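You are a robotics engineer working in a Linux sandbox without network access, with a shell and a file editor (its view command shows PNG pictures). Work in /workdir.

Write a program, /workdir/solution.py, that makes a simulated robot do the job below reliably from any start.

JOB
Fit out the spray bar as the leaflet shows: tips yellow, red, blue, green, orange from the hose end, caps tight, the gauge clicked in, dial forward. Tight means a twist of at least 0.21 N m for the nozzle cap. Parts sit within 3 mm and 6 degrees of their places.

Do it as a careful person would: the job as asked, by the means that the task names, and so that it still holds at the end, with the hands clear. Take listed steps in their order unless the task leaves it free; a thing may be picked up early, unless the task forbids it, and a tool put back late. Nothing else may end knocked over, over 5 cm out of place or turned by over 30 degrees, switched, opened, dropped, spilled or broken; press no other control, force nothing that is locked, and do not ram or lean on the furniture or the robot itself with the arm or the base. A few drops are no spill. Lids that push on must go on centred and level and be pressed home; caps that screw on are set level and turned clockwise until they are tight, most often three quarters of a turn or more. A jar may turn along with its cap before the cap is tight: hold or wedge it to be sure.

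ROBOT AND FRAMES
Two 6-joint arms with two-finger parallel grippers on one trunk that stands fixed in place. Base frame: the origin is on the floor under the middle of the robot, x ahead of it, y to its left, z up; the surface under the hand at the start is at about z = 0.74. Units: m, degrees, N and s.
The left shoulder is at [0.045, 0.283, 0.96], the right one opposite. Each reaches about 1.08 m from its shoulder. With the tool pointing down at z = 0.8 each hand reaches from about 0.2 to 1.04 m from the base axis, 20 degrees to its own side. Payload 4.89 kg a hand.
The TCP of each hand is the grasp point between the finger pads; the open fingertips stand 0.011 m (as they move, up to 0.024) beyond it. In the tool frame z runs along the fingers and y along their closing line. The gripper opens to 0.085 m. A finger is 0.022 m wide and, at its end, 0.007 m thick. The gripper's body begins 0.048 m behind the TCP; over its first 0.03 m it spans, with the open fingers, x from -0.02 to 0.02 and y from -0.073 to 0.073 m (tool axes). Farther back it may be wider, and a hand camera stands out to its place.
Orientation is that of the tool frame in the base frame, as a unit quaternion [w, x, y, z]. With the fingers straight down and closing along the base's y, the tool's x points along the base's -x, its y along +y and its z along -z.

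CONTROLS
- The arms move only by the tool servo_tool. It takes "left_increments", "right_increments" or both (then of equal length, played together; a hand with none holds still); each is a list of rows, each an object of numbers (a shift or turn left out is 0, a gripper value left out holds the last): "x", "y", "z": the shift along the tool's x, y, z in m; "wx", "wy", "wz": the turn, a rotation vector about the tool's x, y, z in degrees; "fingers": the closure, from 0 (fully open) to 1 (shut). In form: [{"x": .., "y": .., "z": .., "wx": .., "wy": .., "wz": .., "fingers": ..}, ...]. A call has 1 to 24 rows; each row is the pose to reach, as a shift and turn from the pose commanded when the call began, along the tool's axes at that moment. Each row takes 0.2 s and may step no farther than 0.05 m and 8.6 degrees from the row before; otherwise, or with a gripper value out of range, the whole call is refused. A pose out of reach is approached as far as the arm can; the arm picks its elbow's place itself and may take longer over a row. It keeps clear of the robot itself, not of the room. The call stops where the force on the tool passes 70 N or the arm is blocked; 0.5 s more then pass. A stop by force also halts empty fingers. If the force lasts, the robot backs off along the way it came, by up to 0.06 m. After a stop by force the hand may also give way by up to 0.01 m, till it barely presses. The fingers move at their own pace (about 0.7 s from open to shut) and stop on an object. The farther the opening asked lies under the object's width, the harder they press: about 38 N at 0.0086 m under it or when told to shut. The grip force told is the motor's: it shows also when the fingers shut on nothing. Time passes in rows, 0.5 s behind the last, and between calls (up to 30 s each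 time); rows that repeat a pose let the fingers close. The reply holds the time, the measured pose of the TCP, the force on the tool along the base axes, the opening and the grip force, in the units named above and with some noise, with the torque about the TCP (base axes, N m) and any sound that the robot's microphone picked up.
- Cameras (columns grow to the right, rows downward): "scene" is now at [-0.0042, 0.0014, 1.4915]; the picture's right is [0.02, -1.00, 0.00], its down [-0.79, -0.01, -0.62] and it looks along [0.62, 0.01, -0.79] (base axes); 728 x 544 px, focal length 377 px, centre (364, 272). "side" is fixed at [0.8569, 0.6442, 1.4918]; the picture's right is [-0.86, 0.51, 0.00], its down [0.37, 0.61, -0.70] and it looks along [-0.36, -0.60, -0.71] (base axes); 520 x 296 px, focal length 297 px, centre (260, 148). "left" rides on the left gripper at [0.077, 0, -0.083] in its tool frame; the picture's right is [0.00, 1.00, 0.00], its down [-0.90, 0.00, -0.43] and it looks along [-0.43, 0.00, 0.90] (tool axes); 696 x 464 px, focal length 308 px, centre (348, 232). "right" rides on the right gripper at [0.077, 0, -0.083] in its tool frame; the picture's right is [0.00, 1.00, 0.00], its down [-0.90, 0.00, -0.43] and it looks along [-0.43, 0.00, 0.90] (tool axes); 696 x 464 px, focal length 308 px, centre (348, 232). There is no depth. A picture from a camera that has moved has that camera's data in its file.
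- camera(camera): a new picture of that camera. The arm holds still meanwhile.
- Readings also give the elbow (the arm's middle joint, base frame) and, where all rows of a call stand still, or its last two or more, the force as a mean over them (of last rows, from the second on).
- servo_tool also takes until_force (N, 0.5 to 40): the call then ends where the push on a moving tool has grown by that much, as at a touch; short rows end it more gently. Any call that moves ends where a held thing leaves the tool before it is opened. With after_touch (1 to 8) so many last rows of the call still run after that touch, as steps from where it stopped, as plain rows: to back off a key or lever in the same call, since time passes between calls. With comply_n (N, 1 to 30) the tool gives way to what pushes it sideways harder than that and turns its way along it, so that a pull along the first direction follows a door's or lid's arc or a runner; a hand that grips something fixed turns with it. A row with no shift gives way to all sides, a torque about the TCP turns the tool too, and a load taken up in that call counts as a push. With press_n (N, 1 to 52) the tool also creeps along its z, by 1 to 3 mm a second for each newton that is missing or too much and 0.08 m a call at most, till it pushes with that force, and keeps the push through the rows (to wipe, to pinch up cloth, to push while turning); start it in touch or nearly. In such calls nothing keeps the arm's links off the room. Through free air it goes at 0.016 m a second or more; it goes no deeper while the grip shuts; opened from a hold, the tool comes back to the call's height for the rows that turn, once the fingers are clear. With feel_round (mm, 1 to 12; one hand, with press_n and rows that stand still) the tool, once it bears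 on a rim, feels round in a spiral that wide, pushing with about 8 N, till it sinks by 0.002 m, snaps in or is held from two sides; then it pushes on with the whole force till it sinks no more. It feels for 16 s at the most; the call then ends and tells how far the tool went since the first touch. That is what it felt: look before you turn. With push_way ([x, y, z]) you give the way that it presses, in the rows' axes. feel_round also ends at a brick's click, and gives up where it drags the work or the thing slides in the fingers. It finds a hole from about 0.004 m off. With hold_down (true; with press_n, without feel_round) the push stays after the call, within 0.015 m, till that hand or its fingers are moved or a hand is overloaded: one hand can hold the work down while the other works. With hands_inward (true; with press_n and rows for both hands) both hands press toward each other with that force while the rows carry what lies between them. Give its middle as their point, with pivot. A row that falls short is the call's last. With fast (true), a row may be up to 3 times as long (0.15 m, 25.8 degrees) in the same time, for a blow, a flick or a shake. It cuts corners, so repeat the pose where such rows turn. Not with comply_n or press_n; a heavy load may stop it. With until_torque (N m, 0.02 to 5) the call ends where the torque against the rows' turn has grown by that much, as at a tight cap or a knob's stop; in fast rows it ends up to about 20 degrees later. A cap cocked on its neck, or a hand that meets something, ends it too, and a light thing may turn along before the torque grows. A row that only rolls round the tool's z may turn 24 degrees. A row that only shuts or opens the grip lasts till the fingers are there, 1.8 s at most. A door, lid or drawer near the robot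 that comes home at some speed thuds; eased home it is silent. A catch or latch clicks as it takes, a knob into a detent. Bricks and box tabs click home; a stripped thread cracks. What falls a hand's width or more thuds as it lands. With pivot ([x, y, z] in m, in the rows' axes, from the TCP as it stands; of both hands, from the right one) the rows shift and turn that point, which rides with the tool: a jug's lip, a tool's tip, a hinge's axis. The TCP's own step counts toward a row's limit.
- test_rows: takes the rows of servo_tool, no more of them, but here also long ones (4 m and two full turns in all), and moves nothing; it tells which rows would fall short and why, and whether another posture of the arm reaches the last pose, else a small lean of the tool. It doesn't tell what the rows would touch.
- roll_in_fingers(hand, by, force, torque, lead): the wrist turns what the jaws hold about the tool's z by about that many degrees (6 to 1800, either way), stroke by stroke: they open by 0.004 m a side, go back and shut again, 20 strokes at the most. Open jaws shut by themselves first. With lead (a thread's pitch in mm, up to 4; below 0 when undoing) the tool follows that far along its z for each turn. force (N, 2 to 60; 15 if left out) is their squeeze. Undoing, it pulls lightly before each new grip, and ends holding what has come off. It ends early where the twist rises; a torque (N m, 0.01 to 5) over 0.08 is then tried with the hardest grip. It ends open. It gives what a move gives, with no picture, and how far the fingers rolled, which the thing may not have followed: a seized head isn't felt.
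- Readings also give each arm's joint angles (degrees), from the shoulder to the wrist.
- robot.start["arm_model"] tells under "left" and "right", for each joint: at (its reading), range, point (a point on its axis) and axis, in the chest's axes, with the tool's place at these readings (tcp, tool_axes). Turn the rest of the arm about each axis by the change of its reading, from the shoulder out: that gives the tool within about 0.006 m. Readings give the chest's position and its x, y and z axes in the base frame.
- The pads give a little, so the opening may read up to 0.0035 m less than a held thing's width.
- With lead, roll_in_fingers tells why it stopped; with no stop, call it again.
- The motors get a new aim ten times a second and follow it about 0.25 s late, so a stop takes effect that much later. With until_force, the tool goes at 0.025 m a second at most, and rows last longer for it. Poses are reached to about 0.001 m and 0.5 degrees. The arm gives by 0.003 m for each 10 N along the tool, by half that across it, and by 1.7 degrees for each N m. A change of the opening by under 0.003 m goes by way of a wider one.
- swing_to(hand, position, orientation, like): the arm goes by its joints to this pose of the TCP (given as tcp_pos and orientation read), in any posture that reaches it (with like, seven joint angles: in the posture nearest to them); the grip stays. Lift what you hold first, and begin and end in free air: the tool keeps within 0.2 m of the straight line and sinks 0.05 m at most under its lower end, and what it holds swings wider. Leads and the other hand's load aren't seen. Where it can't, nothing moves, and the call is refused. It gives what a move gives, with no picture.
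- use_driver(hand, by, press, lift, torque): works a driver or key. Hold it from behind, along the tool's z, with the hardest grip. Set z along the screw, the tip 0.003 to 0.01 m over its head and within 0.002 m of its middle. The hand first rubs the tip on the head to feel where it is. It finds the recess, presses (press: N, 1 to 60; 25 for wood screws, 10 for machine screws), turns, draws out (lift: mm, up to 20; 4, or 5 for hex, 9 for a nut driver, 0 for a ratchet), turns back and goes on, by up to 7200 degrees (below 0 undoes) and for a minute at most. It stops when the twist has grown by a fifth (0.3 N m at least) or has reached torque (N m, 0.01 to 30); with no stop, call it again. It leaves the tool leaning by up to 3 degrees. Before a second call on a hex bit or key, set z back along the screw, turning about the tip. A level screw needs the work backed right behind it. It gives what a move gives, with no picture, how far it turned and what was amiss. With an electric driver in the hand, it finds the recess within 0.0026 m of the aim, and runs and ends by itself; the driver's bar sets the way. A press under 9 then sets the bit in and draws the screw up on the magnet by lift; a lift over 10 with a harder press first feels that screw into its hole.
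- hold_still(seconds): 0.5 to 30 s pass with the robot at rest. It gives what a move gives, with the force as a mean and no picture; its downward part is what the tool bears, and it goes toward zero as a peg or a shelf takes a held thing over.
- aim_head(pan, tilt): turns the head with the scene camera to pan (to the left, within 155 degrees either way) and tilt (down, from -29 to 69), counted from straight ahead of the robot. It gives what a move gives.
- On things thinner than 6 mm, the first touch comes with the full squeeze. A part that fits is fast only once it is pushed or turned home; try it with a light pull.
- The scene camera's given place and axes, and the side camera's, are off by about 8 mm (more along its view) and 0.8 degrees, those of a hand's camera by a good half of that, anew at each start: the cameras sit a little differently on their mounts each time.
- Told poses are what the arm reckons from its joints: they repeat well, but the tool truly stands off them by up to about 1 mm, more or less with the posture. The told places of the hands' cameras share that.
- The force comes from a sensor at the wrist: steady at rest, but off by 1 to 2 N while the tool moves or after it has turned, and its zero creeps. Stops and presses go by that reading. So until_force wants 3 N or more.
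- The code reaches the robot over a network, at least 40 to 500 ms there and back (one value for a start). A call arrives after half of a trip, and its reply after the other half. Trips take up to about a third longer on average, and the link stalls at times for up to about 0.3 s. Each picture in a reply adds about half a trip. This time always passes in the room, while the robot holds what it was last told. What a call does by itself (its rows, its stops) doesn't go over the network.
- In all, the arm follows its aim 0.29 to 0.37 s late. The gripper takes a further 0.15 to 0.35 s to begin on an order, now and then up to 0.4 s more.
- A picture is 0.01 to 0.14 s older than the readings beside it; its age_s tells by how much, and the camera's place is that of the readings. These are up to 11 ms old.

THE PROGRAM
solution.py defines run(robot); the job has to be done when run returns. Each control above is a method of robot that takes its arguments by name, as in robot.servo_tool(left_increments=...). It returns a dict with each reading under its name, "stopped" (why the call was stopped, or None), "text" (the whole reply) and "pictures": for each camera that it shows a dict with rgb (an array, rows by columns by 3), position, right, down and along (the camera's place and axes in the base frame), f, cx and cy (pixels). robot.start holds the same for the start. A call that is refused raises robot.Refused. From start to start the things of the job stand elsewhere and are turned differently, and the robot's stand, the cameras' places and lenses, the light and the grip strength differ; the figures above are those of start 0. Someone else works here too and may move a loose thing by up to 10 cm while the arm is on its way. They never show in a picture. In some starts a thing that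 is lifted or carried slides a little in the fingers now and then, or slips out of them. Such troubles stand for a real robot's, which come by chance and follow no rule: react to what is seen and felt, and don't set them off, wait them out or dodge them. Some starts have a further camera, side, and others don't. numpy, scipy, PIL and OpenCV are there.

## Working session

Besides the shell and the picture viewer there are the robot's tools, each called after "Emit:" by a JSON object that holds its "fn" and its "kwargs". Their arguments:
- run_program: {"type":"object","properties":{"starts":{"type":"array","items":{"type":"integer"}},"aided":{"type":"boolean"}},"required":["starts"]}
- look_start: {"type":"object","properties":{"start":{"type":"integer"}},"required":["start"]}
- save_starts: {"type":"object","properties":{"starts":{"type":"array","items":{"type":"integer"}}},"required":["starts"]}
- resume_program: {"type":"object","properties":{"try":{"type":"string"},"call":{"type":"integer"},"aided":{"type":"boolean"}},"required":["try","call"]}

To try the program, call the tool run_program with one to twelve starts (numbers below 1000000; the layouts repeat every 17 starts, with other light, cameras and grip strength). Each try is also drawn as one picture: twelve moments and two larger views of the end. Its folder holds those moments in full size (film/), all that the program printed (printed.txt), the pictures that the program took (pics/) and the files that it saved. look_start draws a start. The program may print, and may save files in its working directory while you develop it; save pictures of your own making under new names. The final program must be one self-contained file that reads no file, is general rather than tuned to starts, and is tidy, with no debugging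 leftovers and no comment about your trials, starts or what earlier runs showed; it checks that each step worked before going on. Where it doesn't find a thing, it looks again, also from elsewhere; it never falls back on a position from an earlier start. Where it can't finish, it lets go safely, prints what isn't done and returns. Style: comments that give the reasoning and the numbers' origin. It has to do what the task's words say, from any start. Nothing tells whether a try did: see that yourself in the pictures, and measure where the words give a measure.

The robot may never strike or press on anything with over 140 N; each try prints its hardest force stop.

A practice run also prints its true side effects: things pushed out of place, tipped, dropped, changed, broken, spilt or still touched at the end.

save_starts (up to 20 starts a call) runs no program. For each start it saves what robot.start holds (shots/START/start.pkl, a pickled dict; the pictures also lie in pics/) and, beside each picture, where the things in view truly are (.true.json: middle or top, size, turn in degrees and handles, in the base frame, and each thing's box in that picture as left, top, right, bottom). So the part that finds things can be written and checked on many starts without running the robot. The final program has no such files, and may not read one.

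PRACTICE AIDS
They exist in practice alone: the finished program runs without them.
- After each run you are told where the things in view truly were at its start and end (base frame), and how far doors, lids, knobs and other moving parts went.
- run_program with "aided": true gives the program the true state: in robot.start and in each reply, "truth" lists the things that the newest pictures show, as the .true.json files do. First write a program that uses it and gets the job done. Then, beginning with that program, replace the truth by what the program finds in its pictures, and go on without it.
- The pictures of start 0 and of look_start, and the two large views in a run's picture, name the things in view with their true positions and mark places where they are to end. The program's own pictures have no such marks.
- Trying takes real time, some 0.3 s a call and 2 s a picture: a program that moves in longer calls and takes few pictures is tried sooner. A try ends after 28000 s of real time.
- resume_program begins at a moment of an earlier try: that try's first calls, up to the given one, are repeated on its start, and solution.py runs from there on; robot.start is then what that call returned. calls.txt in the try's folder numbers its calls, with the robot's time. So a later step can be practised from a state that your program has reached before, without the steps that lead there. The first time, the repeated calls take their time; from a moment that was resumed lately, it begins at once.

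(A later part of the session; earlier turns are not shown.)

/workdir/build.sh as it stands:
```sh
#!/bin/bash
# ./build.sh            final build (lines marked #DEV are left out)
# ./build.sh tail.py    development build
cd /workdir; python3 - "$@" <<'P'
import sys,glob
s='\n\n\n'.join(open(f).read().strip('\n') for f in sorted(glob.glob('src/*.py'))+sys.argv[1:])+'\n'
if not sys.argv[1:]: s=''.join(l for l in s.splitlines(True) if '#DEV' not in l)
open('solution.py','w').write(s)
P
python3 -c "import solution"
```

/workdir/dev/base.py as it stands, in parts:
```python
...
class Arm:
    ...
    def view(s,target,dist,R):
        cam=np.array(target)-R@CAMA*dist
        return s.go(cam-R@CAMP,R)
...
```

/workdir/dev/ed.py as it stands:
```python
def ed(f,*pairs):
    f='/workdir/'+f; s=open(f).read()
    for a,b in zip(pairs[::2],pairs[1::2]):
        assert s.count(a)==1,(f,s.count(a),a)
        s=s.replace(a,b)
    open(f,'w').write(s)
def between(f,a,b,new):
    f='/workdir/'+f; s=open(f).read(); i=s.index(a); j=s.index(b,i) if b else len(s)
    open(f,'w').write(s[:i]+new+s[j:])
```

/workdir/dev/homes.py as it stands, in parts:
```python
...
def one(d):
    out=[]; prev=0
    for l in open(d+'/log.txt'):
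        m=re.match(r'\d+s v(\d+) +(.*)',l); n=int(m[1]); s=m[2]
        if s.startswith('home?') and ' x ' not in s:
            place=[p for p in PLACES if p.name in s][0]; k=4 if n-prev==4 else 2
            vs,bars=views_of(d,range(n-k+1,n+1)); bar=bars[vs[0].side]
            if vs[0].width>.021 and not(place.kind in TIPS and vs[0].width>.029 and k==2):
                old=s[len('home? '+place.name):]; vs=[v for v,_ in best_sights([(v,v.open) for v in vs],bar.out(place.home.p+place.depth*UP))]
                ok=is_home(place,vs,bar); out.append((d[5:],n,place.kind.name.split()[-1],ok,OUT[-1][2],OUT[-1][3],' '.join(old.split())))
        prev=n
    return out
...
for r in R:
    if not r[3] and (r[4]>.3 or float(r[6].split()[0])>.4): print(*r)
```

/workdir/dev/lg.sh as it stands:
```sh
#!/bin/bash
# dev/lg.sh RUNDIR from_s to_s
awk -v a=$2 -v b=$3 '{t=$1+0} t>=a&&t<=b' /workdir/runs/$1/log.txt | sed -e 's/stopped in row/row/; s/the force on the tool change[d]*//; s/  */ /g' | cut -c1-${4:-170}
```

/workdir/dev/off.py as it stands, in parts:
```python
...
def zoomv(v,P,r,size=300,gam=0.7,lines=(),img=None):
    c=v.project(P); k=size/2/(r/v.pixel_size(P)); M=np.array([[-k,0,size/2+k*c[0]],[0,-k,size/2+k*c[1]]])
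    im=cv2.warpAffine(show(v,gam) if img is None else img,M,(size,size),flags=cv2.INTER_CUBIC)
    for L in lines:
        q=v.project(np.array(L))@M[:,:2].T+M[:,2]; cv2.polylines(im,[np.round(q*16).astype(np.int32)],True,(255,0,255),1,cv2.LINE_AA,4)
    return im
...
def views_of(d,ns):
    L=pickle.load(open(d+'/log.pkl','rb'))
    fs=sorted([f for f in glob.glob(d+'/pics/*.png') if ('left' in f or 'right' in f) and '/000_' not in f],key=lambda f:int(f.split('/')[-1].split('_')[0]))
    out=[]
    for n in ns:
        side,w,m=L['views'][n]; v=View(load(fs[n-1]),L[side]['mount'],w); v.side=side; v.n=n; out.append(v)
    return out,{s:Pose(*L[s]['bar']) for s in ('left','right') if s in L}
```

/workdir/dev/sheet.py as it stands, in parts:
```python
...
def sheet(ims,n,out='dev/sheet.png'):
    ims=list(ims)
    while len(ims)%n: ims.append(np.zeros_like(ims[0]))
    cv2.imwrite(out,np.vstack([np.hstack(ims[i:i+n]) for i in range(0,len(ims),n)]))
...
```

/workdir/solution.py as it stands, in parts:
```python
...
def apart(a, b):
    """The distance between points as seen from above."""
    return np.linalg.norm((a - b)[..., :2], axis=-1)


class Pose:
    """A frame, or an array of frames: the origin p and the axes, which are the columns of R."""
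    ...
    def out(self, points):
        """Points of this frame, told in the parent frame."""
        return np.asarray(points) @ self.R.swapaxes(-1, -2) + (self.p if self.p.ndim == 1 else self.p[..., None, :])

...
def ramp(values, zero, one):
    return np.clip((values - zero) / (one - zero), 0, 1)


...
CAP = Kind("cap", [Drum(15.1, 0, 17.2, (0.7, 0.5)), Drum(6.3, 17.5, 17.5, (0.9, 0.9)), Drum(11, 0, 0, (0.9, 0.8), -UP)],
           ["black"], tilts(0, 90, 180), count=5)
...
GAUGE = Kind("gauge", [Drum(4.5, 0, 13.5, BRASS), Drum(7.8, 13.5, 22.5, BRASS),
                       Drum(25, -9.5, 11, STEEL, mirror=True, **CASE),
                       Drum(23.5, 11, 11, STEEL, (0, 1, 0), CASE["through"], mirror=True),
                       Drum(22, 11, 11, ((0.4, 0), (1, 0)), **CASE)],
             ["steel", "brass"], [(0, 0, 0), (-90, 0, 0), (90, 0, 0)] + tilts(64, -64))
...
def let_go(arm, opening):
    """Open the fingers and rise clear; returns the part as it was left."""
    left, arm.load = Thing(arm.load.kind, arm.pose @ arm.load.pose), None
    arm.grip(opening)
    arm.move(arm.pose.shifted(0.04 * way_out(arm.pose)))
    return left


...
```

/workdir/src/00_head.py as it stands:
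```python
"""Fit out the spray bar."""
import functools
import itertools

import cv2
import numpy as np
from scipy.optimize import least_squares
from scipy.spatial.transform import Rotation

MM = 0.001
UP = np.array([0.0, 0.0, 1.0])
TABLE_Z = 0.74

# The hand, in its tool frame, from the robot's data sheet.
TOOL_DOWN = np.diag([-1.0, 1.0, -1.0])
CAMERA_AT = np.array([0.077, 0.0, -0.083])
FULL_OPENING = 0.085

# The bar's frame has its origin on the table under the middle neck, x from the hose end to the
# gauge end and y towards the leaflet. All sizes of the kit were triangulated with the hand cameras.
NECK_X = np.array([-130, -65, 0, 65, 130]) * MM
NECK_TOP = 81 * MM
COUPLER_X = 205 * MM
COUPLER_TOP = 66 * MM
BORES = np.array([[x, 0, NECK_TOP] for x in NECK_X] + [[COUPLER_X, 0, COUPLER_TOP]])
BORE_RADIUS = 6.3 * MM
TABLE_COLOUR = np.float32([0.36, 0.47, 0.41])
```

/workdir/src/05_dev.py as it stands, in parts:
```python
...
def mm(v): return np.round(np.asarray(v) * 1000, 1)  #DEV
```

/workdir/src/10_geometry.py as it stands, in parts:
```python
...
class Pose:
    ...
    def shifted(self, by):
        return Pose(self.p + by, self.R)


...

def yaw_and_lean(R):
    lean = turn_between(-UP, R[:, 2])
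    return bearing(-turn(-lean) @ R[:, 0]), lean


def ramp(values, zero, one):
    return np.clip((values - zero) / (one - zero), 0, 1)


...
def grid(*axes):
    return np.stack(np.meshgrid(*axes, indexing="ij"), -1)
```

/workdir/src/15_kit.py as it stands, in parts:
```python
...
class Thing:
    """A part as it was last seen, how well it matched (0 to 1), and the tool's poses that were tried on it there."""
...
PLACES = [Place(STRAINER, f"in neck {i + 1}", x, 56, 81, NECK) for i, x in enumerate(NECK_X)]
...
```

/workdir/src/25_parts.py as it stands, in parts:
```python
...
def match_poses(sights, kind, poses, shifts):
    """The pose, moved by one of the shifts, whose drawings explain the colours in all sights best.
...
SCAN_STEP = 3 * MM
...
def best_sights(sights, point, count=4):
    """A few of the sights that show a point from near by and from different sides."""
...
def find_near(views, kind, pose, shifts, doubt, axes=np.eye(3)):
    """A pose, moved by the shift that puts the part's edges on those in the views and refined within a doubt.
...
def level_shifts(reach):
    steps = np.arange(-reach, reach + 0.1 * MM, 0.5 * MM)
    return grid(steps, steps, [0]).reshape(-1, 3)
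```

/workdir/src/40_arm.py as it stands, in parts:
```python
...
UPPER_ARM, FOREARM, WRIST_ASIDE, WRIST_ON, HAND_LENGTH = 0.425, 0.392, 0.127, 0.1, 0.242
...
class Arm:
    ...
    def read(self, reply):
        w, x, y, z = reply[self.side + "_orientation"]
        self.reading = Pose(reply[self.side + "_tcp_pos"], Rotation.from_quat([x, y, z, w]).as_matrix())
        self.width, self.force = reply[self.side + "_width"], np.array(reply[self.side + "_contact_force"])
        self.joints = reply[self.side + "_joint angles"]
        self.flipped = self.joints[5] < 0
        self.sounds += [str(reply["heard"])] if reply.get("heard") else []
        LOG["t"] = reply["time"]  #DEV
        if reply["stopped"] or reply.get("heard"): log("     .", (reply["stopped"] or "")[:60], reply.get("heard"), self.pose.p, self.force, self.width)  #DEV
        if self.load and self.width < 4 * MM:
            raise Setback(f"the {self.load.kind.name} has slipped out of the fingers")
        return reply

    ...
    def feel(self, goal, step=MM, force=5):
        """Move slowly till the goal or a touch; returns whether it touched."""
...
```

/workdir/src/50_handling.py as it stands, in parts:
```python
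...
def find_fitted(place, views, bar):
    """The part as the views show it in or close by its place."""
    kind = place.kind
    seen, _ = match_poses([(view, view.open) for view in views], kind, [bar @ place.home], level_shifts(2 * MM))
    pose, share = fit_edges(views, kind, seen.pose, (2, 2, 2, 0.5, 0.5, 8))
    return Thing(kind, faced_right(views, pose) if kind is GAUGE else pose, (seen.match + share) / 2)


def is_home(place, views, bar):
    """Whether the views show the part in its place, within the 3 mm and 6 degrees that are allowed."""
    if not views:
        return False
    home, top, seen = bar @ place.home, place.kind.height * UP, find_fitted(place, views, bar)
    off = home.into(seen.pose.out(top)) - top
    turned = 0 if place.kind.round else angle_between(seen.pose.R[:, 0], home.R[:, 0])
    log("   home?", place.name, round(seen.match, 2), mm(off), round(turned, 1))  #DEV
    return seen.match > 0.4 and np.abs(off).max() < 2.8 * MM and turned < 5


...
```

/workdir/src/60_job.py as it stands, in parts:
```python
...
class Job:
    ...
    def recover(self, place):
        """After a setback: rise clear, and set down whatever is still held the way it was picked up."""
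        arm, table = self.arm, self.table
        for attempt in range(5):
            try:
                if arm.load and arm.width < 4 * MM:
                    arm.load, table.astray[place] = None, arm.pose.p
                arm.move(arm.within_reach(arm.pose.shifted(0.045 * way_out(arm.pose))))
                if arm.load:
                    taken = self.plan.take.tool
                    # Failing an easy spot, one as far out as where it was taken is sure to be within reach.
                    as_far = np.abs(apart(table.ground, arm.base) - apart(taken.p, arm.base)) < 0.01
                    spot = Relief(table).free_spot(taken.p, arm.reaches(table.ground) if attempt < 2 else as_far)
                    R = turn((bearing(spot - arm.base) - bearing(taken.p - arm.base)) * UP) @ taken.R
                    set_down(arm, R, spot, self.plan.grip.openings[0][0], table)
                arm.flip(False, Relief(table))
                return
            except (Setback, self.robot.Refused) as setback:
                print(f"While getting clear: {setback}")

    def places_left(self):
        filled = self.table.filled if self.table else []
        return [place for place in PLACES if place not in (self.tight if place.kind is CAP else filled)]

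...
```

```bash
cd /workdir && grep -H "home? the [a-z]* tip" runs/02[5-9]_start*/log.txt | awk '$10<0.68' | sed 's/  */ /g' | cut -c6-110; cat > /tmp/e.py <<'P'
exec(open('/workdir/dev/ed.py').read())
ed('src/50_handling.py','''    seen, _ = match_poses([(view, view.open) for view in views], kind, [bar @ place.home], level_shifts(2 * MM))
''','''    # A part that has not gone home mostly sits too high, which its edges tell better than its colours.
    pose, _ = find_near(views, kind, bar @ place.home, grid(*[range(-2, 3)] * 2, range(-1, 13)).reshape(-1, 3) * MM,
                        (1, 1, 1, 0.1, 0.1, 0.1))
    seen, _ = match_poses([(view, view.open) for view in views], kind, [pose], level_shifts(2 * MM))
''')
P
python3 /tmp/e.py; python3 dev/homes.py runs/026_start* runs/029_start* runs/025_start* runs/027_start*
```

```text
027_start42/log.txt:512s v107 home? the red tip on neck 2 0.17 [-1.3 0.9 -0.5] 0
027_start43/log.txt:829s v137 home? the orange tip on neck 5 0.12 [-1. 1.3 -0.2] 0
027_start45/log.txt:1350s v182 home? the blue tip on neck 3 0.12 [-1. -0.6 -1. ] 0
027_start46/log.txt:997s v183 home? the blue tip on neck 3 0.2 [-0.4 1. -1.6] 0
029_start39/log.txt:630s v131 home? the orange tip on neck 5 0.22 [-0.1 0.5 -2.3] 0
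029_start42/log.txt:532s v107 home? the red tip on neck 2 0.15 [-0.9 1.2 -0.5] 0
029_start43/log.txt:979s v143 home? the blue tip on neck 3 0.48 [ 0.7 1.3 -0.5] 0
029_start43/log.txt:1463s v218 home? the blue tip on neck 3 0.46 [-1.6 -0.5 0.3] 0
029_start45/log.txt:1574s v217 home? the blue tip on neck 3 0.17 [ 0.4 -0.3 -2.4] 0
029_start45/log.txt:1802s v248 home? the orange tip on neck 5 0.14 [ 0.8 1. -1.5] 0
strainer 148 match [0.7   0.75  0.795] xy 1.5 z [-2.6 -1.7 -0.6  0.1  0.4]
tip 147 match [0.7  0.74 0.81] xy 1.8 z [-2.6  -1.94 -1.   -0.3   1.1 ]
cap 141 match [0.48 0.53 0.59] xy 1.1 z [-2.  -1.2 -0.4  0.5  1.3]
gauge 28 match [0.52  0.667 0.74 ] xy 1.7 z [-1.2 -0.9 -0.4  0.1  0.6]
029_start42 87 strainer False 0.78 [-1.2  0.6 -3. ] 0.75 [-1.1 0.5 -2.4] 0
029_start43 143 tip False 0.43 [-0.   0.9 -2.9] 0.48 [ 0.7 1.3 -0.5] 0
029_start43 222 cap False 0.55 [-0.3  0.2  7. ] 0.41 [-0.2 0.6 1.5] 0
```

```bash
cd /workdir && dev/lg.sh 029_start43 960 985 110; dev/lg.sh 029_start43 1455 1475 110; cat > /tmp/a.py <<'P'
exec(open('/workdir/dev/off.py').read())
vs,bars=views_of('runs/029_start43',[140,141,142,143]); ims=[zoomv(v,np.array([.715,.055,.83]),.03,200) for v in vs]
vs,bars=views_of('runs/029_start42',[86]); ims+=[zoomv(v,np.array([.715,.185,.82]),.03,200) for v in vs]
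sheet(ims,5)
P
python3 /tmp/a.py
```

```text
961s v139 == the blue tip on neck 3
979s v143 home? the blue tip on neck 3 0.48 [ 0.7 1.3 -0.5] 0
979s v143 == the green tip on neck 4
1455s v216 gripped 30.4 [-0.2 0.3 0.2] [-0.2 0.7 -0.8]
1463s v218 home? the blue tip on neck 3 0.46 [-1.6 -0.5 0.3] 0
1463s v218 landmark [-0.3 0.9 -0.5] 0.54
1465s v218 DROP cap [715.5 55.1 888.6] [ -0. -0. 149.9]
1470s v218 SETBACK the cap has slipped out of the fingers
1471s v218 == the cap on neck 3
```

View /workdir/dev/sheet.png

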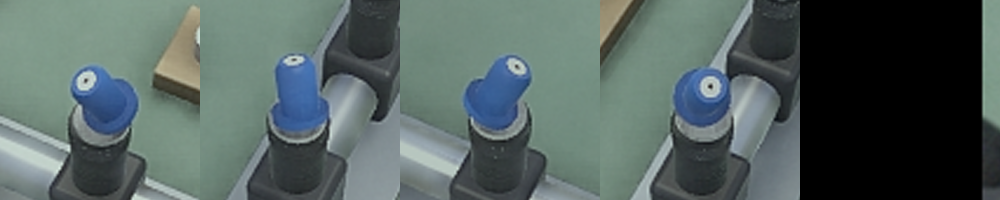

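```bash
cd /workdir && cat > /tmp/e.py <<'P'
exec(open('/workdir/dev/ed.py').read())
ed('src/50_handling.py','''    return seen.match > 0.4 and np.abs(off).max() < 2.8 * MM and turned < 5
''','''    # A black cap on a black neck and the shiny gauge match less well. No part can sit lower than its place.
    return (seen.match > (0.4 if place.kind in (CAP, GAUGE) else 0.58) and turned < 5
            and np.abs(off[:2]).max() < 2.8 * MM and off[2] < 2.5 * MM)
''')
P
python3 /tmp/e.py; python3 dev/homes.py runs/026_start* runs/029_start*; ./build.sh; awk 'length>120{print FILENAME": "FNR": "length}' src/*.py | while read a; do f=$(echo $a | cut -d: -f1); n=$(echo $a | cut -d: -f2); sed -n "${n}p" $f | grep -v "#DEV" | sed "s|^|$f: |"; done; python3 -m pyflakes solution.py 2>&1 | head
```

```text
strainer 73 match [0.72 0.75 0.79] xy 1.2 z [-3.   -1.7  -0.5   0.14  0.4 ]
tip 71 match [0.7  0.74 0.8 ] xy 1.8 z [-2.4  -2.   -1.   -0.35  0.5 ]
cap 70 match [0.52 0.53 0.59] xy 1.1 z [-2.   -1.3  -0.4   0.41  1.3 ]
gauge 15 match [0.52  0.618 0.74 ] xy 0.6 z [-1.2  -0.85 -0.4   0.25  0.6 ]
029_start43 143 tip False 0.43 [-0.   0.9 -2.9] 0.48 [ 0.7 1.3 -0.5] 0
029_start43 222 cap False 0.55 [-0.3  0.2  7. ] 0.41 [-0.2 0.6 1.5] 0
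src/25_parts.py:     A dial in the shade is as dim as the back, but its hub is darker by 0.2 or more, and the back's middle by 0.04 at most.
src/25_parts.py:         sunk = thing.pose.R[2, 2] > 0.9 and thing.pose.p[2] < spot[2] + 6 * MM and apart(thing.middle, socket.middle) < 5 * MM
src/30_world.py:         self.ground = bar.out(grid(np.arange(-0.59, 0.69, SCAN_STEP), np.arange(-0.375, 0.375, SCAN_STEP), [0]))[:, :, 0]
src/40_arm.py:         elbow = np.arccos(np.clip((far ** 2 + high ** 2 - UPPER_ARM ** 2 - FOREARM ** 2) / (2 * UPPER_ARM * FOREARM), -1, 1))
src/45_plan.py:         takes.costs += 2 * ramp(np.abs(takes.tools.R[..., 1] @ tool.R[:, 1]) * (takes.tools.R[..., 2] @ tool.R[:, 2]), 0.9, 1)
python3.13: No module named pyflakes
```

```bash
cd /workdir && cat > /tmp/e.py <<'P'
exec(open('/workdir/dev/ed.py').read())
ed('src/00_head.py','''"""Fit out the spray bar."""''','''"""Fit out the spray bar in the leaflet's order: five strainers, five tips, five caps, the gauge.

The head camera finds the bar roughly. Each hand then measures the bar, and its own camera's mount, from the bores
of the necks, and looks over its half of the table. Parts are found by matching models made of cylinders to several
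views at once, which also tells whether they stand, lie or are upside down.

For each place on the bar, a grip is chosen that suits both the part as it lies and the part as it is to sit; where
there is none, the part is first set down in the open, turned over as far as can be. A part is looked at just before
it is taken, in the fingers, and once it is in place. Caps are tightened to a torque and the gauge is tried with a
light pull. A check that fails raises a Setback: the hand then sets down what it holds, and the step is begun again.

Lengths are in metres and angles in degrees, except where mm are named.
"""''')
ed('src/25_parts.py','''    A dial in the shade is as dim as the back, but its hub is darker by 0.2 or more, and the back's middle by 0.04 at most.
''','''    A dial in the shade is as dim as the back. But the dial's hub is darker than the rest of it by a tone of
    0.2 or more, and the back's middle by 0.04 at most.
''',
'''        sunk = thing.pose.R[2, 2] > 0.9 and thing.pose.p[2] < spot[2] + 6 * MM and apart(thing.middle, socket.middle) < 5 * MM
''','''        sunk = (thing.pose.R[2, 2] > 0.9 and thing.pose.p[2] < spot[2] + 6 * MM
                and apart(thing.middle, socket.middle) < 5 * MM)  # it would be standing inside the wood
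''')
ed('src/30_world.py','''        self.ground = bar.out(grid(np.arange(-0.59, 0.69, SCAN_STEP), np.arange(-0.375, 0.375, SCAN_STEP), [0]))[:, :, 0]
''','''        along, across = np.arange(-0.59, 0.69, SCAN_STEP), np.arange(-0.375, 0.375, SCAN_STEP)
        self.ground = bar.out(grid(along, across, [0]))[:, :, 0]
''')
ed('src/40_arm.py','''        elbow = np.arccos(np.clip((far ** 2 + high ** 2 - UPPER_ARM ** 2 - FOREARM ** 2) / (2 * UPPER_ARM * FOREARM), -1, 1))
''','''        cosine = (far ** 2 + high ** 2 - UPPER_ARM ** 2 - FOREARM ** 2) / (2 * UPPER_ARM * FOREARM)
        elbow = np.arccos(np.clip(cosine, -1, 1))
''')
ed('src/45_plan.py','''        takes.costs += 2 * ramp(np.abs(takes.tools.R[..., 1] @ tool.R[:, 1]) * (takes.tools.R[..., 2] @ tool.R[:, 2]), 0.9, 1)
''','''        likeness = np.abs(takes.tools.R[..., 1] @ tool.R[:, 1]) * (takes.tools.R[..., 2] @ tool.R[:, 2])
        takes.costs += 2 * ramp(likeness, 0.9, 1)
''')
ed('src/60_job.py','''                print(f"While getting clear: {setback}")
''','''                print(f"While getting clear: {setback}")
        if arm.load:  # rather than dropped, it is lowered on the spot till something bears it
            arm.feel(Pose(np.r_[arm.pose.p[:2], TABLE_Z], arm.pose.R), 3 * MM)
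            table.astray[place] = let_go(arm, arm.width + 10 * MM).middle
''')
ed('build.sh','''sorted(glob.glob('src/*.py'))+sys.argv[1:])''','''sorted(glob.glob('src/*.py'))+sys.argv[1:] if sys.argv[1:] or '05_dev' not in f)''')
P
python3 /tmp/e.py; ./build.sh; awk 'length>120' solution.py; python3 - <<'P'
import ast,re,collections
s=open('/workdir/solution.py').read(); t=ast.parse(s)
names=collections.Counter(re.findall(r'\w+',s))
for n in ast.walk(t):
    if isinstance(n,(ast.FunctionDef,ast.ClassDef)) and names[n.name]<2 and not n.name.startswith('__'): print('unused',n.name)
    if isinstance(n,ast.FunctionDef):
        st={x.id for x in ast.walk(n) if isinstance(x,ast.Name) and isinstance(x.ctx,ast.Store)}|{a.arg for a in n.args.args}; ld={x.id for x in ast.walk(n) if isinstance(x,ast.Name) and isinstance(x.ctx,ast.Load)}
        if st-ld-{'_','self'}: print(n.name,st-ld-{'_','self'})
ld={x.id for x in ast.walk(t) if isinstance(x,ast.Name) and isinstance(x.ctx,ast.Load)}
print({x.id for n in t.body if isinstance(n,ast.Assign) for x in ast.walk(n) if isinstance(x,ast.Name)}-ld)
at={x.attr for x in ast.walk(t) if isinstance(x,ast.Attribute) and isinstance(x.ctx,ast.Store)}-{x.attr for x in ast.walk(t) if isinstance(x,ast.Attribute) and isinstance(x.ctx,ast.Load)}; print(at)
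P
./build.sh dev/none.py
```

```text
unused yaw_and_lean
scan {'level'}
{'_'}
{'force'}
```

Emit:
{"fn": "run_program", "kwargs": {"starts": [102,103,104,105,106,107,108,109]}}

```text
start 102: the program ran to its end; ended at 1599 s after 744 calls; force stops 0; side effects: none; picture: runs/030_start102/film.png
truly, at the start (base frame, m): nozzle strainer middle [0.583, 0.309, 0.754], turned 94.0 degrees; yellow nozzle tip middle [0.573, -0.071, 0.748], turned -87.0 degrees; nozzle strainer middle [0.569, 0.246, 0.754], turned 96.0 degrees; red nozzle tip middle [0.443, -0.077, 0.751], turned -127.0 degrees; nozzle strainer middle [0.512, 0.391, 0.754], turned 52.0 degrees; blue nozzle tip middle [0.781, -0.034, 0.748], turned 124.0 degrees; nozzle strainer middle [0.423, 0.08, 0.754], turned -33.0 degrees; green nozzle tip middle [0.547, -0.317, 0.751], turned -73.0 degrees; nozzle strainer middle [0.724, -0.206, 0.754], turned 116.0 degrees; orange nozzle tip middle [0.676, -0.416, 0.751], turned 54.0 degrees; nozzle cap middle [0.506, 0.006, 0.749], turned -78.0 degrees; nozzle cap middle [0.712, 0.369, 0.749], turned 126.0 degrees; nozzle cap middle [0.747, 0.063, 0.749], turned 129.0 degrees; nozzle cap middle [0.457, -0.28, 0.749], turned 80.0 degrees; nozzle cap middle [0.744, -0.055, 0.749], turned -165.0 degrees; pressure gauge middle [0.615, -0.303, 0.776], turned 101.0 degrees
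truly, at the end (base frame, m): nozzle strainer middle [0.614, 0.12, 0.81], turned 80.0 degrees; yellow nozzle tip middle [0.615, 0.185, 0.831], turned 136.0 degrees; nozzle strainer middle [0.616, 0.055, 0.81], turned 84.0 degrees; red nozzle tip middle [0.615, 0.12, 0.831], turned -106.0 degrees; nozzle strainer middle [0.615, 0.185, 0.81], turned 35.0 degrees; blue nozzle tip middle [0.616, 0.055, 0.831], turned 58.0 degrees; nozzle strainer middle [0.615, -0.01, 0.81], turned -42.0 degrees; green nozzle tip middle [0.616, -0.009, 0.831], turned -42.0 degrees; nozzle strainer middle [0.615, -0.075, 0.81], turned 122.0 degrees; orange nozzle tip middle [0.615, -0.075, 0.831], turned 90.0 degrees; nozzle cap middle [0.615, 0.055, 0.822], turned -52.0 degrees; nozzle cap middle [0.615, 0.185, 0.822], turned 96.0 degrees; nozzle cap middle [0.615, 0.12, 0.822], turned 106.0 degrees; nozzle cap middle [0.615, -0.075, 0.822], turned 77.0 degrees; nozzle cap middle [0.615, -0.01, 0.822], turned -172.0 degrees; pressure gauge middle [0.615, -0.15, 0.828], turned -90.0 degrees
The spray bar is fitted out.

start 103: the program ran to its end; ended at 1458 s after 683 calls; force stops 0; side effects: none; picture: runs/030_start103/film.png
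truly, at the start (base frame, m): nozzle strainer middle [0.425, -0.071, 0.754], turned 100.0 degrees; yellow nozzle tip middle [0.669, -0.12, 0.751], turned -18.0 degrees; nozzle strainer middle [0.638, 0.249, 0.754], turned -171.0 degrees; red nozzle tip middle [0.54, -0.259, 0.751], turned -131.0 degrees; nozzle strainer middle [0.533, 0.389, 0.754], turned 68.0 degrees; blue nozzle tip middle [0.733, -0.33, 0.751], turned -131.0 degrees; nozzle strainer middle [0.72, 0.312, 0.754], turned 84.0 degrees; green nozzle tip middle [0.477, -0.202, 0.751], turned -109.0 degrees; nozzle strainer middle [0.484, 0.342, 0.754], turned 151.0 degrees; orange nozzle tip middle [0.572, 0.108, 0.751], turned 10.0 degrees; nozzle cap middle [0.625, 0.356, 0.749], turned 3.0 degrees; nozzle cap middle [0.699, 0.194, 0.749], turned 123.0 degrees; nozzle cap middle [0.408, 0.2, 0.749], turned 72.0 degrees; nozzle cap middle [0.686, 0.013, 0.749], turned -115.0 degrees; nozzle cap middle [0.687, -0.245, 0.749], turned 139.0 degrees; pressure gauge middle [0.615, -0.354, 0.776], turned 113.0 degrees
truly, at the end (base frame, m): nozzle strainer middle [0.615, -0.075, 0.81], turned 99.0 degrees; yellow nozzle tip middle [0.615, 0.185, 0.831], turned -11.0 degrees; red nozzle tip middle [0.615, 0.12, 0.831], turned -111.0 degrees; nozzle strainer middle [0.615, 0.185, 0.81], turned 46.0 degrees; blue nozzle tip middle [0.615, 0.055, 0.831], turned -95.0 degrees; nozzle strainer middle [0.615, 0.055, 0.81], turned 55.0 degrees; green nozzle tip middle [0.615, -0.01, 0.831], turned -89.0 degrees; nozzle strainer middle [0.615, 0.12, 0.81], turned 117.0 degrees; orange nozzle tip middle [0.614, -0.075, 0.831], turned -16.0 degrees; nozzle cap middle [0.615, 0.185, 0.822], turned -24.0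 degrees; nozzle cap middle [0.615, 0.055, 0.822], turned 125.0 degrees; nozzle cap middle [0.615, 0.12, 0.822], turned 58.0 degrees; nozzle cap middle [0.615, -0.01, 0.822], turned -129.0 degrees; nozzle cap middle [0.615, -0.075, 0.822], turned 133.0 degrees; pressure gauge middle [0.615, -0.15, 0.828], turned -90.0 degrees; gauge holder middle [0.562, -0.361, 0.754], turned -115.0 degrees
The spray bar is fitted out.

start 104: the program ran to its end; ended at 1699 s after 717 calls; force stops 0; side effects: none; picture: runs/030_start104/film.png
truly, at the start (base frame, m): nozzle strainer middle [0.546, 0.032, 0.754], turned 126.0 degrees; yellow nozzle tip middle [0.751, -0.135, 0.751], turned 36.0 degrees; nozzle strainer middle [0.671, 0.1, 0.754], turned -127.0 degrees; red nozzle tip middle [0.561, -0.125, 0.751], turned 84.0 degrees; nozzle strainer middle [0.682, 0.395, 0.754], turned -67.0 degrees; blue nozzle tip middle [0.835, -0.101, 0.751], turned 162.0 degrees; nozzle strainer middle [0.801, 0.266, 0.754], turned -31.0 degrees; green nozzle tip middle [0.854, -0.16, 0.751], turned 106.0 degrees; nozzle strainer middle [0.814, -0.027, 0.754], turned 114.0 degrees; orange nozzle tip middle [0.608, -0.244, 0.751], turned 147.0 degrees; nozzle cap middle [0.765, 0.374, 0.749], turned -123.0 degrees; nozzle cap middle [0.819, 0.209, 0.749], turned 33.0 degrees; nozzle cap middle [0.723, 0.441, 0.749], turned -98.0 degrees; nozzle cap middle [0.772, 0.144, 0.749], turned 97.0 degrees; nozzle cap middle [0.829, 0.104, 0.749], turned -77.0 degrees; pressure gauge middle [0.763, 0.037, 0.754], turned -177.0 degrees
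truly, at the end (base frame, m): nozzle strainer middle [0.715, 0.09, 0.81], turned 137.0 degrees; yellow nozzle tip middle [0.715, 0.285, 0.831], turned 72.0 degrees; nozzle strainer middle [0.715, 0.155, 0.81], turned -129.0 degrees; red nozzle tip middle [0.715, 0.22, 0.831], turned 117.0 degrees; blue nozzle tip middle [0.715, 0.155, 0.831], turned -177.0 degrees; nozzle strainer middle [0.715, 0.22, 0.81], turned -35.0 degrees; green nozzle tip middle [0.715, 0.09, 0.831], turned 123.0 degrees; nozzle strainer middle [0.715, 0.024, 0.81], turned 116.0 degrees; orange nozzle tip middle [0.715, 0.025, 0.831], turned 161.0 degrees; nozzle cap middle [0.715, 0.22, 0.822], turned -149.0 degrees; nozzle cap middle [0.715, 0.155, 0.822], turned 46.0 degrees; nozzle cap middle [0.715, 0.285, 0.822], turned -130.0 degrees; nozzle cap middle [0.715, 0.09, 0.822], turned 74.0 degrees; nozzle cap middle [0.715, 0.025, 0.822], turned -97.0 degrees; pressure gauge middle [0.715, -0.05, 0.828], turned -90.0 degrees
Setback with the cap on neck 4: the cap on neck 4 is not seen to be home
The spray bar is fitted out.

start 105: the program ran to its end; ended at 1602 s after 725 calls; force stops 0; side effects: none; picture: runs/030_start105/film.png
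truly, at the start (base frame, m): nozzle strainer middle [0.672, 0.189, 0.754], turned 81.0 degrees; yellow nozzle tip middle [0.673, -0.076, 0.751], turned -32.0 degrees; nozzle strainer middle [0.833, 0.112, 0.754], turned 5.0 degrees; red nozzle tip middle [0.558, 0.077, 0.751], turned 121.0 degrees; nozzle strainer middle [0.758, 0.485, 0.754], turned -134.0 degrees; blue nozzle tip middle [0.555, -0.015, 0.751], turned 18.0 degrees; nozzle strainer middle [0.785, -0.139, 0.754], turned -84.0 degrees; green nozzle tip middle [0.684, 0.05, 0.756], turned 125.0 degrees; nozzle strainer middle [0.79, 0.002, 0.747], turned 79.0 degrees; orange nozzle tip middle [0.566, -0.175, 0.751], turned 124.0 degrees; nozzle cap middle [0.513, 0.123, 0.749], turned -93.0 degrees; nozzle cap middle [0.458, 0.204, 0.749], turned -100.0 degrees; nozzle cap middle [0.734, 0.366, 0.749], turned 97.0 degrees; nozzle cap middle [0.513, -0.226, 0.749], turned 2.0 degrees; nozzle cap middle [0.911, -0.212, 0.749], turned 106.0 degrees; pressure gauge middle [0.794, -0.316, 0.776], turned -19.0 degrees
truly, at the end (base frame, m): yellow nozzle tip middle [0.714, 0.235, 0.831], turned -34.0 degrees; nozzle strainer middle [0.715, 0.105, 0.81], turned -7.0 degrees; red nozzle tip middle [0.715, 0.17, 0.831], turned 129.0 degrees; blue nozzle tip middle [0.714, 0.105, 0.831], turned 30.0 degrees; nozzle strainer middle [0.715, -0.025, 0.81], turned -80.0 degrees; green nozzle tip middle [0.715, 0.041, 0.831], turned 107.0 degrees; nozzle strainer middle [0.715, 0.04, 0.81], turned 25.0 degrees; orange nozzle tip middle [0.715, -0.024, 0.831], turned 131.0 degrees; nozzle cap middle [0.715, 0.105, 0.822], turned -105.0 degrees; nozzle cap middle [0.715, 0.17, 0.822], turned -115.0 degrees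; nozzle cap middle [0.715, 0.235, 0.822], turned 67.0 degrees; nozzle cap middle [0.715, -0.025, 0.822], turned 6.0 degrees; nozzle cap middle [0.715, 0.04, 0.822], turned 119.0 degrees; pressure gauge middle [0.715, -0.1, 0.828], turned -90.0 degrees
Setback with the strainer in neck 1: the strainer is no longer where it was seen
Setback with the strainer in neck 1: the strainer is no longer where it was seen
The spray bar is fitted out.

start 106: the program ran to its end; ended at 1622 s after 785 calls; force stops 0; side effects: none; picture: runs/030_start106/film.png
truly, at the start (base frame, m): nozzle strainer middle [0.648, 0.084, 0.747], turned -97.0 degrees; yellow nozzle tip middle [0.665, -0.029, 0.751], turned -45.0 degrees; nozzle strainer middle [0.798, 0.11, 0.754], turned 110.0 degrees; red nozzle tip middle [0.809, 0.28, 0.751], turned 155.0 degrees; nozzle strainer middle [0.776, 0.102, 0.747], turned 72.0 degrees; blue nozzle tip middle [0.8, -0.193, 0.751], turned -144.0 degrees; nozzle strainer middle [0.612, 0.349, 0.754], turned 24.0 degrees; green nozzle tip middle [0.764, 0.001, 0.751], turned -104.0 degrees; nozzle strainer middle [0.764, 0.277, 0.754], turned 94.0 degrees; orange nozzle tip middle [0.781, -0.06, 0.751], turned -35.0 degrees; nozzle cap middle [0.795, 0.496, 0.749], turned 1.0 degrees; nozzle cap middle [0.942, 0.278, 0.749], turned 177.0 degrees; nozzle cap middle [0.827, 0.156, 0.749], turned -176.0 degrees; nozzle cap middle [0.833, 0.035, 0.749], turned -54.0 degrees; nozzle cap middle [0.529, -0.096, 0.749], turned -177.0 degrees; pressure gauge middle [0.848, -0.05, 0.776], turned 89.0 degrees
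truly, at the end (base frame, m): nozzle strainer middle [0.715, -0.024, 0.81], turned 63.0 degrees; nozzle strainer middle [0.714, 0.105, 0.81], turned 114.0 degrees; red nozzle tip middle [0.714, 0.17, 0.831], turned 146.0 degrees; nozzle strainer middle [0.715, 0.04, 0.81], turned -8.0 degrees; blue nozzle tip middle [0.714, 0.105, 0.831], turned -117.0 degrees; nozzle strainer middle [0.715, 0.236, 0.81], turned 13.0 degrees; green nozzle tip middle [0.715, 0.04, 0.831], turned -122.0 degrees; nozzle strainer middle [0.715, 0.17, 0.81], turned 96.0 degrees; orange nozzle tip middle [0.715, -0.024, 0.831], turned -34.0 degrees; nozzle cap middle [0.715, 0.235, 0.822], turned -25.0 degrees; nozzle cap middle [0.715, 0.17, 0.822], turned -144.0 degrees; nozzle cap middle [0.715, 0.105, 0.822], turned -180.0 degrees; nozzle cap middle [0.715, 0.04, 0.822], turned -63.0 degrees; nozzle cap middle [0.715, -0.025, 0.822], turned 176.0 degrees; pressure gauge middle [0.715, -0.1, 0.828], turned -90.0 degrees
The spray bar is fitted out.

start 107: the program ran to its end; ended at 1540 s after 690 calls; force stops 0; side effects: none; picture: runs/030_start107/film.png
truly, at the start (base frame, m): nozzle strainer middle [0.511, 0.252, 0.754], turned -143.0 degrees; yellow nozzle tip middle [0.476, -0.002, 0.751], turned -178.0 degrees; nozzle strainer middle [0.486, 0.213, 0.754], turned 131.0 degrees; red nozzle tip middle [0.804, 0.182, 0.751], turned 87.0 degrees; nozzle strainer middle [0.732, -0.062, 0.754], turned -39.0 degrees; blue nozzle tip middle [0.712, -0.111, 0.75], turned 102.0 degrees; nozzle strainer middle [0.707, 0.167, 0.754], turned 153.0 degrees; green nozzle tip middle [0.4, -0.089, 0.751], turned 148.0 degrees; nozzle strainer middle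 [0.631, 0.398, 0.754], turned 34.0 degrees; orange nozzle tip middle [0.492, -0.055, 0.751], turned -99.0 degrees; nozzle cap middle [0.682, 0.294, 0.749], turned -133.0 degrees; nozzle cap middle [0.924, 0.257, 0.749], turned -10.0 degrees; nozzle cap middle [0.466, 0.102, 0.749], turned 4.0 degrees; nozzle cap middle [0.383, -0.059, 0.749], turned -115.0 degrees; nozzle cap middle [0.684, -0.24, 0.749], turned 143.0 degrees; pressure gauge middle [0.594, -0.272, 0.776], turned -151.0 degrees
truly, at the end (base frame, m): nozzle strainer middle [0.665, 0.121, 0.81], turned -174.0 degrees; yellow nozzle tip middle [0.665, 0.185, 0.831], turned -155.0 degrees; nozzle strainer middle [0.665, 0.055, 0.81], turned 120.0 degrees; red nozzle tip middle [0.664, 0.12, 0.831], turned 72.0 degrees; nozzle strainer middle [0.665, -0.075, 0.81], turned -36.0 degrees; blue nozzle tip middle [0.665, 0.054, 0.831], turned 131.0 degrees; nozzle strainer middle [0.664, -0.01, 0.81], turned 131.0 degrees; green nozzle tip middle [0.665, -0.01, 0.831], turned -138.0 degrees; nozzle strainer middle [0.665, 0.185, 0.81], turned -1.0 degrees; orange nozzle tip middle [0.665, -0.075, 0.831], turned -105.0 degrees; nozzle cap middle [0.665, 0.185, 0.822], turned 154.0 degrees; nozzle cap middle [0.665, 0.12, 0.822], turned -41.0 degrees; nozzle cap middle [0.665, 0.055, 0.822], turned -4.0 degrees; nozzle cap middle [0.665, -0.01, 0.822], turned -137.0 degrees; nozzle cap middle [0.665, -0.075, 0.822], turned 150.0 degrees; pressure gauge middle [0.665, -0.15, 0.828], turned -90.0 degrees
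The spray bar is fitted out.

start 108: the program ran to its end; ended at 1844 s after 812 calls; force stops 0; side effects: none; picture: runs/030_start108/film.png
truly, at the start (base frame, m): nozzle strainer middle [0.474, 0.287, 0.754], turned -86.0 degrees; yellow nozzle tip middle [0.633, -0.102, 0.768], turned 131.0 degrees; nozzle strainer middle [0.699, 0.11, 0.754], turned -111.0 degrees; red nozzle tip middle [0.663, 0.162, 0.751], turned 178.0 degrees; nozzle strainer middle [0.539, 0.386, 0.754], turned -101.0 degrees; blue nozzle tip middle [0.67, 0.224, 0.748], turned -45.0 degrees; nozzle strainer middle [0.44, 0.103, 0.754], turned -90.0 degrees; green nozzle tip middle [0.419, 0.018, 0.751], turned 23.0 degrees; nozzle strainer middle [0.561, 0.133, 0.754], turned -108.0 degrees; orange nozzle tip middle [0.505, -0.147, 0.751], turned 24.0 degrees; nozzle cap middle [0.555, 0.56, 0.749], turned -147.0 degrees; nozzle cap middle [0.715, 0.532, 0.749], turned -129.0 degrees; nozzle cap middle [0.806, 0.406, 0.749], turned -134.0 degrees; nozzle cap middle [0.733, -0.147, 0.749], turned 17.0 degrees; nozzle cap middle [0.634, -0.113, 0.749], turned -102.0 degrees; pressure gauge middle [0.717, 0.016, 0.776], turned 147.0 degrees
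truly, at the end (base frame, m): nozzle strainer middle [0.615, 0.22, 0.81], turned -98.0 degrees; yellow nozzle tip middle [0.614, 0.285, 0.831], turned -152.0 degrees; nozzle strainer middle [0.614, 0.091, 0.81], turned -124.0 degrees; red nozzle tip middle [0.615, 0.22, 0.831], turned 175.0 degrees; nozzle strainer middle [0.614, 0.285, 0.81], turned -71.0 degrees; blue nozzle tip middle [0.615, 0.156, 0.831], turned -179.0 degrees; nozzle strainer middle [0.615, 0.025, 0.81], turned -96.0 degrees; green nozzle tip middle [0.614, 0.09, 0.831], turned 29.0 degrees; nozzle strainer middle [0.615, 0.156, 0.81], turned -90.0 degrees; orange nozzle tip middle [0.615, 0.025, 0.831], turned -49.0 degrees; nozzle cap middle [0.615, 0.285, 0.822], turned 164.0 degrees; nozzle cap middle [0.615, 0.22, 0.822], turned -172.0 degrees; nozzle cap middle [0.615, 0.155, 0.822], turned -167.0 degrees; nozzle cap middle [0.615, 0.025, 0.822], turned 17.0 degrees; nozzle cap middle [0.615, 0.09, 0.822], turned -34.0 degrees; pressure gauge middle [0.615, -0.05, 0.828], turned -90.0 degrees
Setback with the orange tip on neck 5: the orange tip is no longer where it was seen
Setback with the orange tip on neck 5: the orange tip is no longer where it was seen
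Setback with the orange tip on neck 5: the orange tip has slipped out of the fingers
The spray bar is fitted out.

start 109: the program ran to its end; ended at 1658 s after 690 calls; force stops 0; side effects: none; picture: runs/030_start109/film.png
truly, at the start (base frame, m): nozzle strainer middle [0.492, -0.142, 0.754], turned -80.0 degrees; yellow nozzle tip middle [0.737, -0.139, 0.751], turned -65.0 degrees; nozzle strainer middle [0.754, 0.13, 0.754], turned 101.0 degrees; red nozzle tip middle [0.748, 0.001, 0.751], turned -64.0 degrees; nozzle strainer middle [0.666, 0.314, 0.754], turned -99.0 degrees; blue nozzle tip middle [0.737, 0.062, 0.751], turned -44.0 degrees; nozzle strainer middle [0.583, 0.235, 0.754], turned 174.0 degrees; green nozzle tip middle [0.47, -0.26, 0.751], turned 88.0 degrees; nozzle strainer middle [0.641, 0.031, 0.759], turned -97.0 degrees; orange nozzle tip middle [0.525, -0.347, 0.751], turned 75.0 degrees; nozzle cap middle [0.454, 0.309, 0.749], turned -89.0 degrees; nozzle cap middle [0.869, 0.248, 0.749], turned 35.0 degrees; nozzle cap middle [0.783, 0.262, 0.749], turned -171.0 degrees; nozzle cap middle [0.499, -0.273, 0.749], turned -94.0 degrees; nozzle cap middle [0.857, -0.344, 0.749], turned -153.0 degrees; pressure gauge middle [0.704, -0.272, 0.776], turned -133.0 degrees
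truly, at the end (base frame, m): nozzle strainer middle [0.666, -0.124, 0.81], turned -76.0 degrees; yellow nozzle tip middle [0.664, 0.135, 0.831], turned -43.0 degrees; nozzle strainer middle [0.665, 0.005, 0.81], turned 93.0 degrees; red nozzle tip middle [0.664, 0.07, 0.831], turned -57.0 degrees; blue nozzle tip middle [0.665, 0.005, 0.831], turned -94.0 degrees; green nozzle tip middle [0.665, -0.06, 0.831], turned 128.0 degrees; nozzle strainer middle [0.665, -0.06, 0.81], turned -96.0 degrees; orange nozzle tip middle [0.665, -0.124, 0.831], turned 105.0 degrees; nozzle cap middle [0.665, 0.135, 0.822], turned -115.0 degrees; nozzle cap middle [0.665, 0.005, 0.822], turned 7.0 degrees; nozzle cap middle [0.665, 0.07, 0.822], turned 144.0 degrees; nozzle cap middle [0.665, -0.06, 0.822], turned -90.0 degrees; nozzle cap middle [0.665, -0.125, 0.822], turned 146.0 degrees; pressure gauge middle [0.665, -0.2, 0.828], turned -90.0 degrees
The spray bar is fitted out.
```

```bash
cd /workdir; grep -B3 -A3 "not seen to be home" runs/030_start104/log.txt | sed 's/  */ /g' | cut -c1-130; grep -B14 -A9 "slipped" runs/030_start108/log.txt | sed 's/  */ /g' | cut -c1-150; grep -h "home? the cap" runs/030_start*/log.txt | sed 's/[][]/ /g' | awk '{print $9, $12}' | sort -k2 -n | tail -6 | tr '\n' ';'
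```

```text
1262s v172 . stopped in row 16 (left hand): the force on the tool changed None [0.7187 0.089 0.8447] [-1.5 -0.2 0.6] 0.0324
1262s v172 insert (0, 0) [0.1 0.1 0.3] [-1.5 -0.2 0.6]
1268s v174 home? the cap on neck 4 0.31 [-1.8 -1.6 -0.3] 0
1268s v174 SETBACK the cap on neck 4 is not seen to be home
1269s v174 == the cap on neck 4
1282s v178 home? the cap on neck 4 0.62 [-0.1 0.1 -0.6] 0
1282s v178 == the cap on neck 4
793s v132 inspect 0.08 [-0.1 -0.1 0. ] at [ 504.6 -147.9 752.1] tilt 0 0.84
793s v132 plan right c0.5 w12 o0 d4.0 take c0.1 lean6 op28 leave c0.0 lean6
812s v133 pregrasp [-0.1 2. 0. ] 0.18
812s v133 SETBACK the orange tip is no longer where it was seen
814s v133 == the orange tip on neck 5
827s v137 inspect 0.08 [-59.8 -16. -3.1] at [ 444.8 -163.9 749. ] tilt 102 0.87
827s v137 inspect 0.2 [-59.8 -16. -3.1] at [ 444.8 -163.9 749. ] tilt 102 0.87
827s v137 SETBACK the orange tip is no longer where it was seen
852s v137 == the orange tip on neck 5
862s v141 inspect 0.08 [-0.1 0. -0. ] at [ 444.7 -163.9 748.9] tilt 102 0.89
862s v141 plan right c4.6 w12 o-4 d2.7 take c0.1 lean12 op28 leave c2.6 lean90 FLIP
874s v142 pregrasp [-0.2 -0.1 -0. ] 0.85
883s v142 gripped 12.0 [-0.3 0.6 -0.9] [-0.5 0.6 -0.1]
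888s v142 . stopped in row 4 (right hand): the held thing left the tool; thud [ 0.4389 -0.2438 0.9245] [ 1. 0.9 -0.6] 0.0
888s v142 SETBACK the orange tip has slipped out of the fingers
890s v142 == the orange tip on neck 5
902s v146 == the orange tip on neck 5
919s v150 inspect 0.08 [ 0.2 -0.6 -0. ] at [ 618.6 -326.7 751.9] tilt 31 0.86
919s v150 plan right c0.4 w12 o-0 d5.5 take c0.2 lean13 op28 leave c0.3 lean18
927s v151 pregrasp [ 0. 0.1 -0. ] 0.8
933s v151 gripped 11.5 [-0.1 0.5 0.4] [0.4 0.4 0.2]
942s v153 home? the strainer in neck 5 0.8 [-0.2 1.1 -0.6] 0
942s v153 landmark [ 0.9 0.1 -0.4] 0.63
944s v154 held [-0.4 -0. -0. ] [-0. 0. 0.] 0.69 11.5
0.58 0.3;0.5 0.5;0.58 0.5;0.59 0.5;0.48 0.7;0.58 1.1;
```

```bash
cd /workdir && python3 - <<'P'
exec(open('/workdir/dev/ed.py').read())
ed('dev/homes.py',"bar=bars[vs[0].side]","bar=bars[vs[0].side].shifted(-.006*UP*ps.startswith('roll'))","        prev=n\n","        prev=n; ps=s\n")
P
python3 dev/homes.py runs/030_start*; cat > /tmp/a.py <<'P'
exec(open('/workdir/dev/off.py').read())
vs,bars=views_of('runs/030_start104',[173,174]); bar=bars['left']; place=PLACES[13]; home=bar@place.home
print(len(best_sights([(v,v.open) for v in vs],bar.out(place.home.p+place.depth*UP))))
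pose, sh = find_near(vs, CAP, home, grid(*[range(-2, 3)] * 2, range(-1, 13)).reshape(-1, 3) * MM,(1, 1, 1, 0.1, 0.1, 0.1)); print(mm(pose.p-home.p),sh)
for p in (pose,home):
    seen,_=match_poses([(v,v.open) for v in vs],CAP,[p],level_shifts(2*MM)); print(mm(seen.pose.p-home.p),seen.match)
sheet([zoomv(v,home.p,.04,250) for v in vs],2)
P
python3 /tmp/a.py
```

```text
strainer 40 match [0.74 0.75 0.79] xy 1.5 z [-1.6   -1.41  -0.7    0.105  0.5  ]
tip 40 match [0.74 0.75 0.82] xy 1.4 z [-2.4   -1.915 -1.15  -0.395 -0.1  ]
cap 80 match [0.46   0.4995 0.58  ] xy 1.7 z [-1.4  -1.   -0.35  0.5   1.1 ]
gauge 8 match [0.68  0.694 0.755] xy 1.0 z [-1.    -0.93  -0.65  -0.135 -0.1  ]
030_start104 174 cap False 0.31 [-1.8 -1.6 -0.3] 0.31 [-1.8 -1.6 -0.3] 0
2
[ 0.1  0.1 -0.5] 0.7079828931104153
[-1.9  2.1 -0.5] 0.26630893
[-2.  2.  0.] 0.26063204
```

View /workdir/dev/sheet.png

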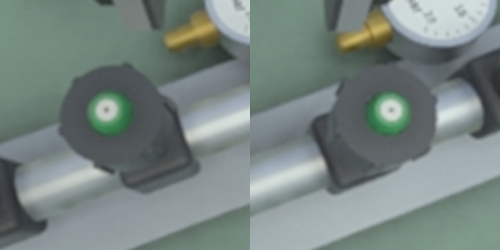

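```bash
cd /workdir && python3 - <<'P'
exec(open('/workdir/dev/ed.py').read())
between('src/50_handling.py','    # A part that has not gone home mostly','    return Thing(kind, faced_right','''    shifts = grid(range(-2, 3), range(-2, 3), range(-1, 13)).reshape(-1, 3) * MM  # if it is amiss, it is mostly high
    pose, share = find_near(views, kind, bar @ place.home, shifts, (2, 2, 2, 0.5, 0.5, 8))
    seen, _ = match_poses([(view, view.open) for view in views], kind, [pose], level_shifts(MM))
''')
between('src/10_geometry.py','def yaw_and_lean','def ramp','')
ed('src/40_arm.py','''        self.width, self.force = reply[self.side + "_width"], np.array(reply[self.side + "_contact_force"])
        self.joints = reply[self.side + "_joint angles"]
''','''        self.width, self.joints = reply[self.side + "_width"], reply[self.side + "_joint angles"]
        self.force = np.array(reply[self.side + "_contact_force"])  #DEV
''')
ed('dev/homes.py',"r[4]>.3 or","r[4]>.27 or")
P
python3 dev/homes.py runs/030_start* runs/02[5679]_start*; for k in cap str gau yel red blu gre ora; do echo -n "$k: "; for d in runs/02[5-9]_start* runs/030_start*; do grep -m1 survey $d/log.txt; done | grep -o "('$k', [0-9.]*" | awk '{print $2}' | sort -n | awk '{a[NR]=$1} END{print NR,a[1],a[2],a[3],a[4],a[5],a[int(NR/2)]}'; done
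```

```text
strainer 189 match [0.7  0.75 0.79] xy 1.5 z [-2.7 -1.6 -0.6  0.1  0.4]
tip 187 match [0.7  0.74 0.81] xy 1.8 z [-2.4 -1.8 -1.  -0.3  1. ]
cap 222 match [0.47 0.52 0.59] xy 1.1 z [-2.    -1.1   -0.5    0.295  0.9  ]
gauge 36 match [0.55   0.6675 0.74  ] xy 1.4 z [-1.2   -1.025 -0.5    0.1    0.5  ]
029_start42 210 cap False 0.28 [-0.9 -0.3  1.5] 0.27 [-1.6 0.7 0.3] 0
029_start43 143 tip False 0.48 [-0.9 -0.1 -2.2] 0.48 [ 0.7 1.3 -0.5] 0
029_start43 222 cap False 0.55 [-0.8 -0.7  6.6] 0.41 [-0.2 0.6 1.5] 0
cap: 204 0.54 0.78 0.78 0.78 0.78 0.87
str: 205 0.71 0.72 0.74 0.74 0.75 0.88
gau: 41 0.67 0.68 0.69 0.69 0.7 0.76
yel: 41 0.76 0.76 0.77 0.77 0.77 0.81
red: 41 0.79 0.8 0.8 0.81 0.81 0.84
blu: 41 0.76 0.77 0.77 0.78 0.79 0.84
gre: 41 0.7 0.72 0.73 0.75 0.75 0.79
ora: 41 0.73 0.74 0.74 0.74 0.75 0.81
```

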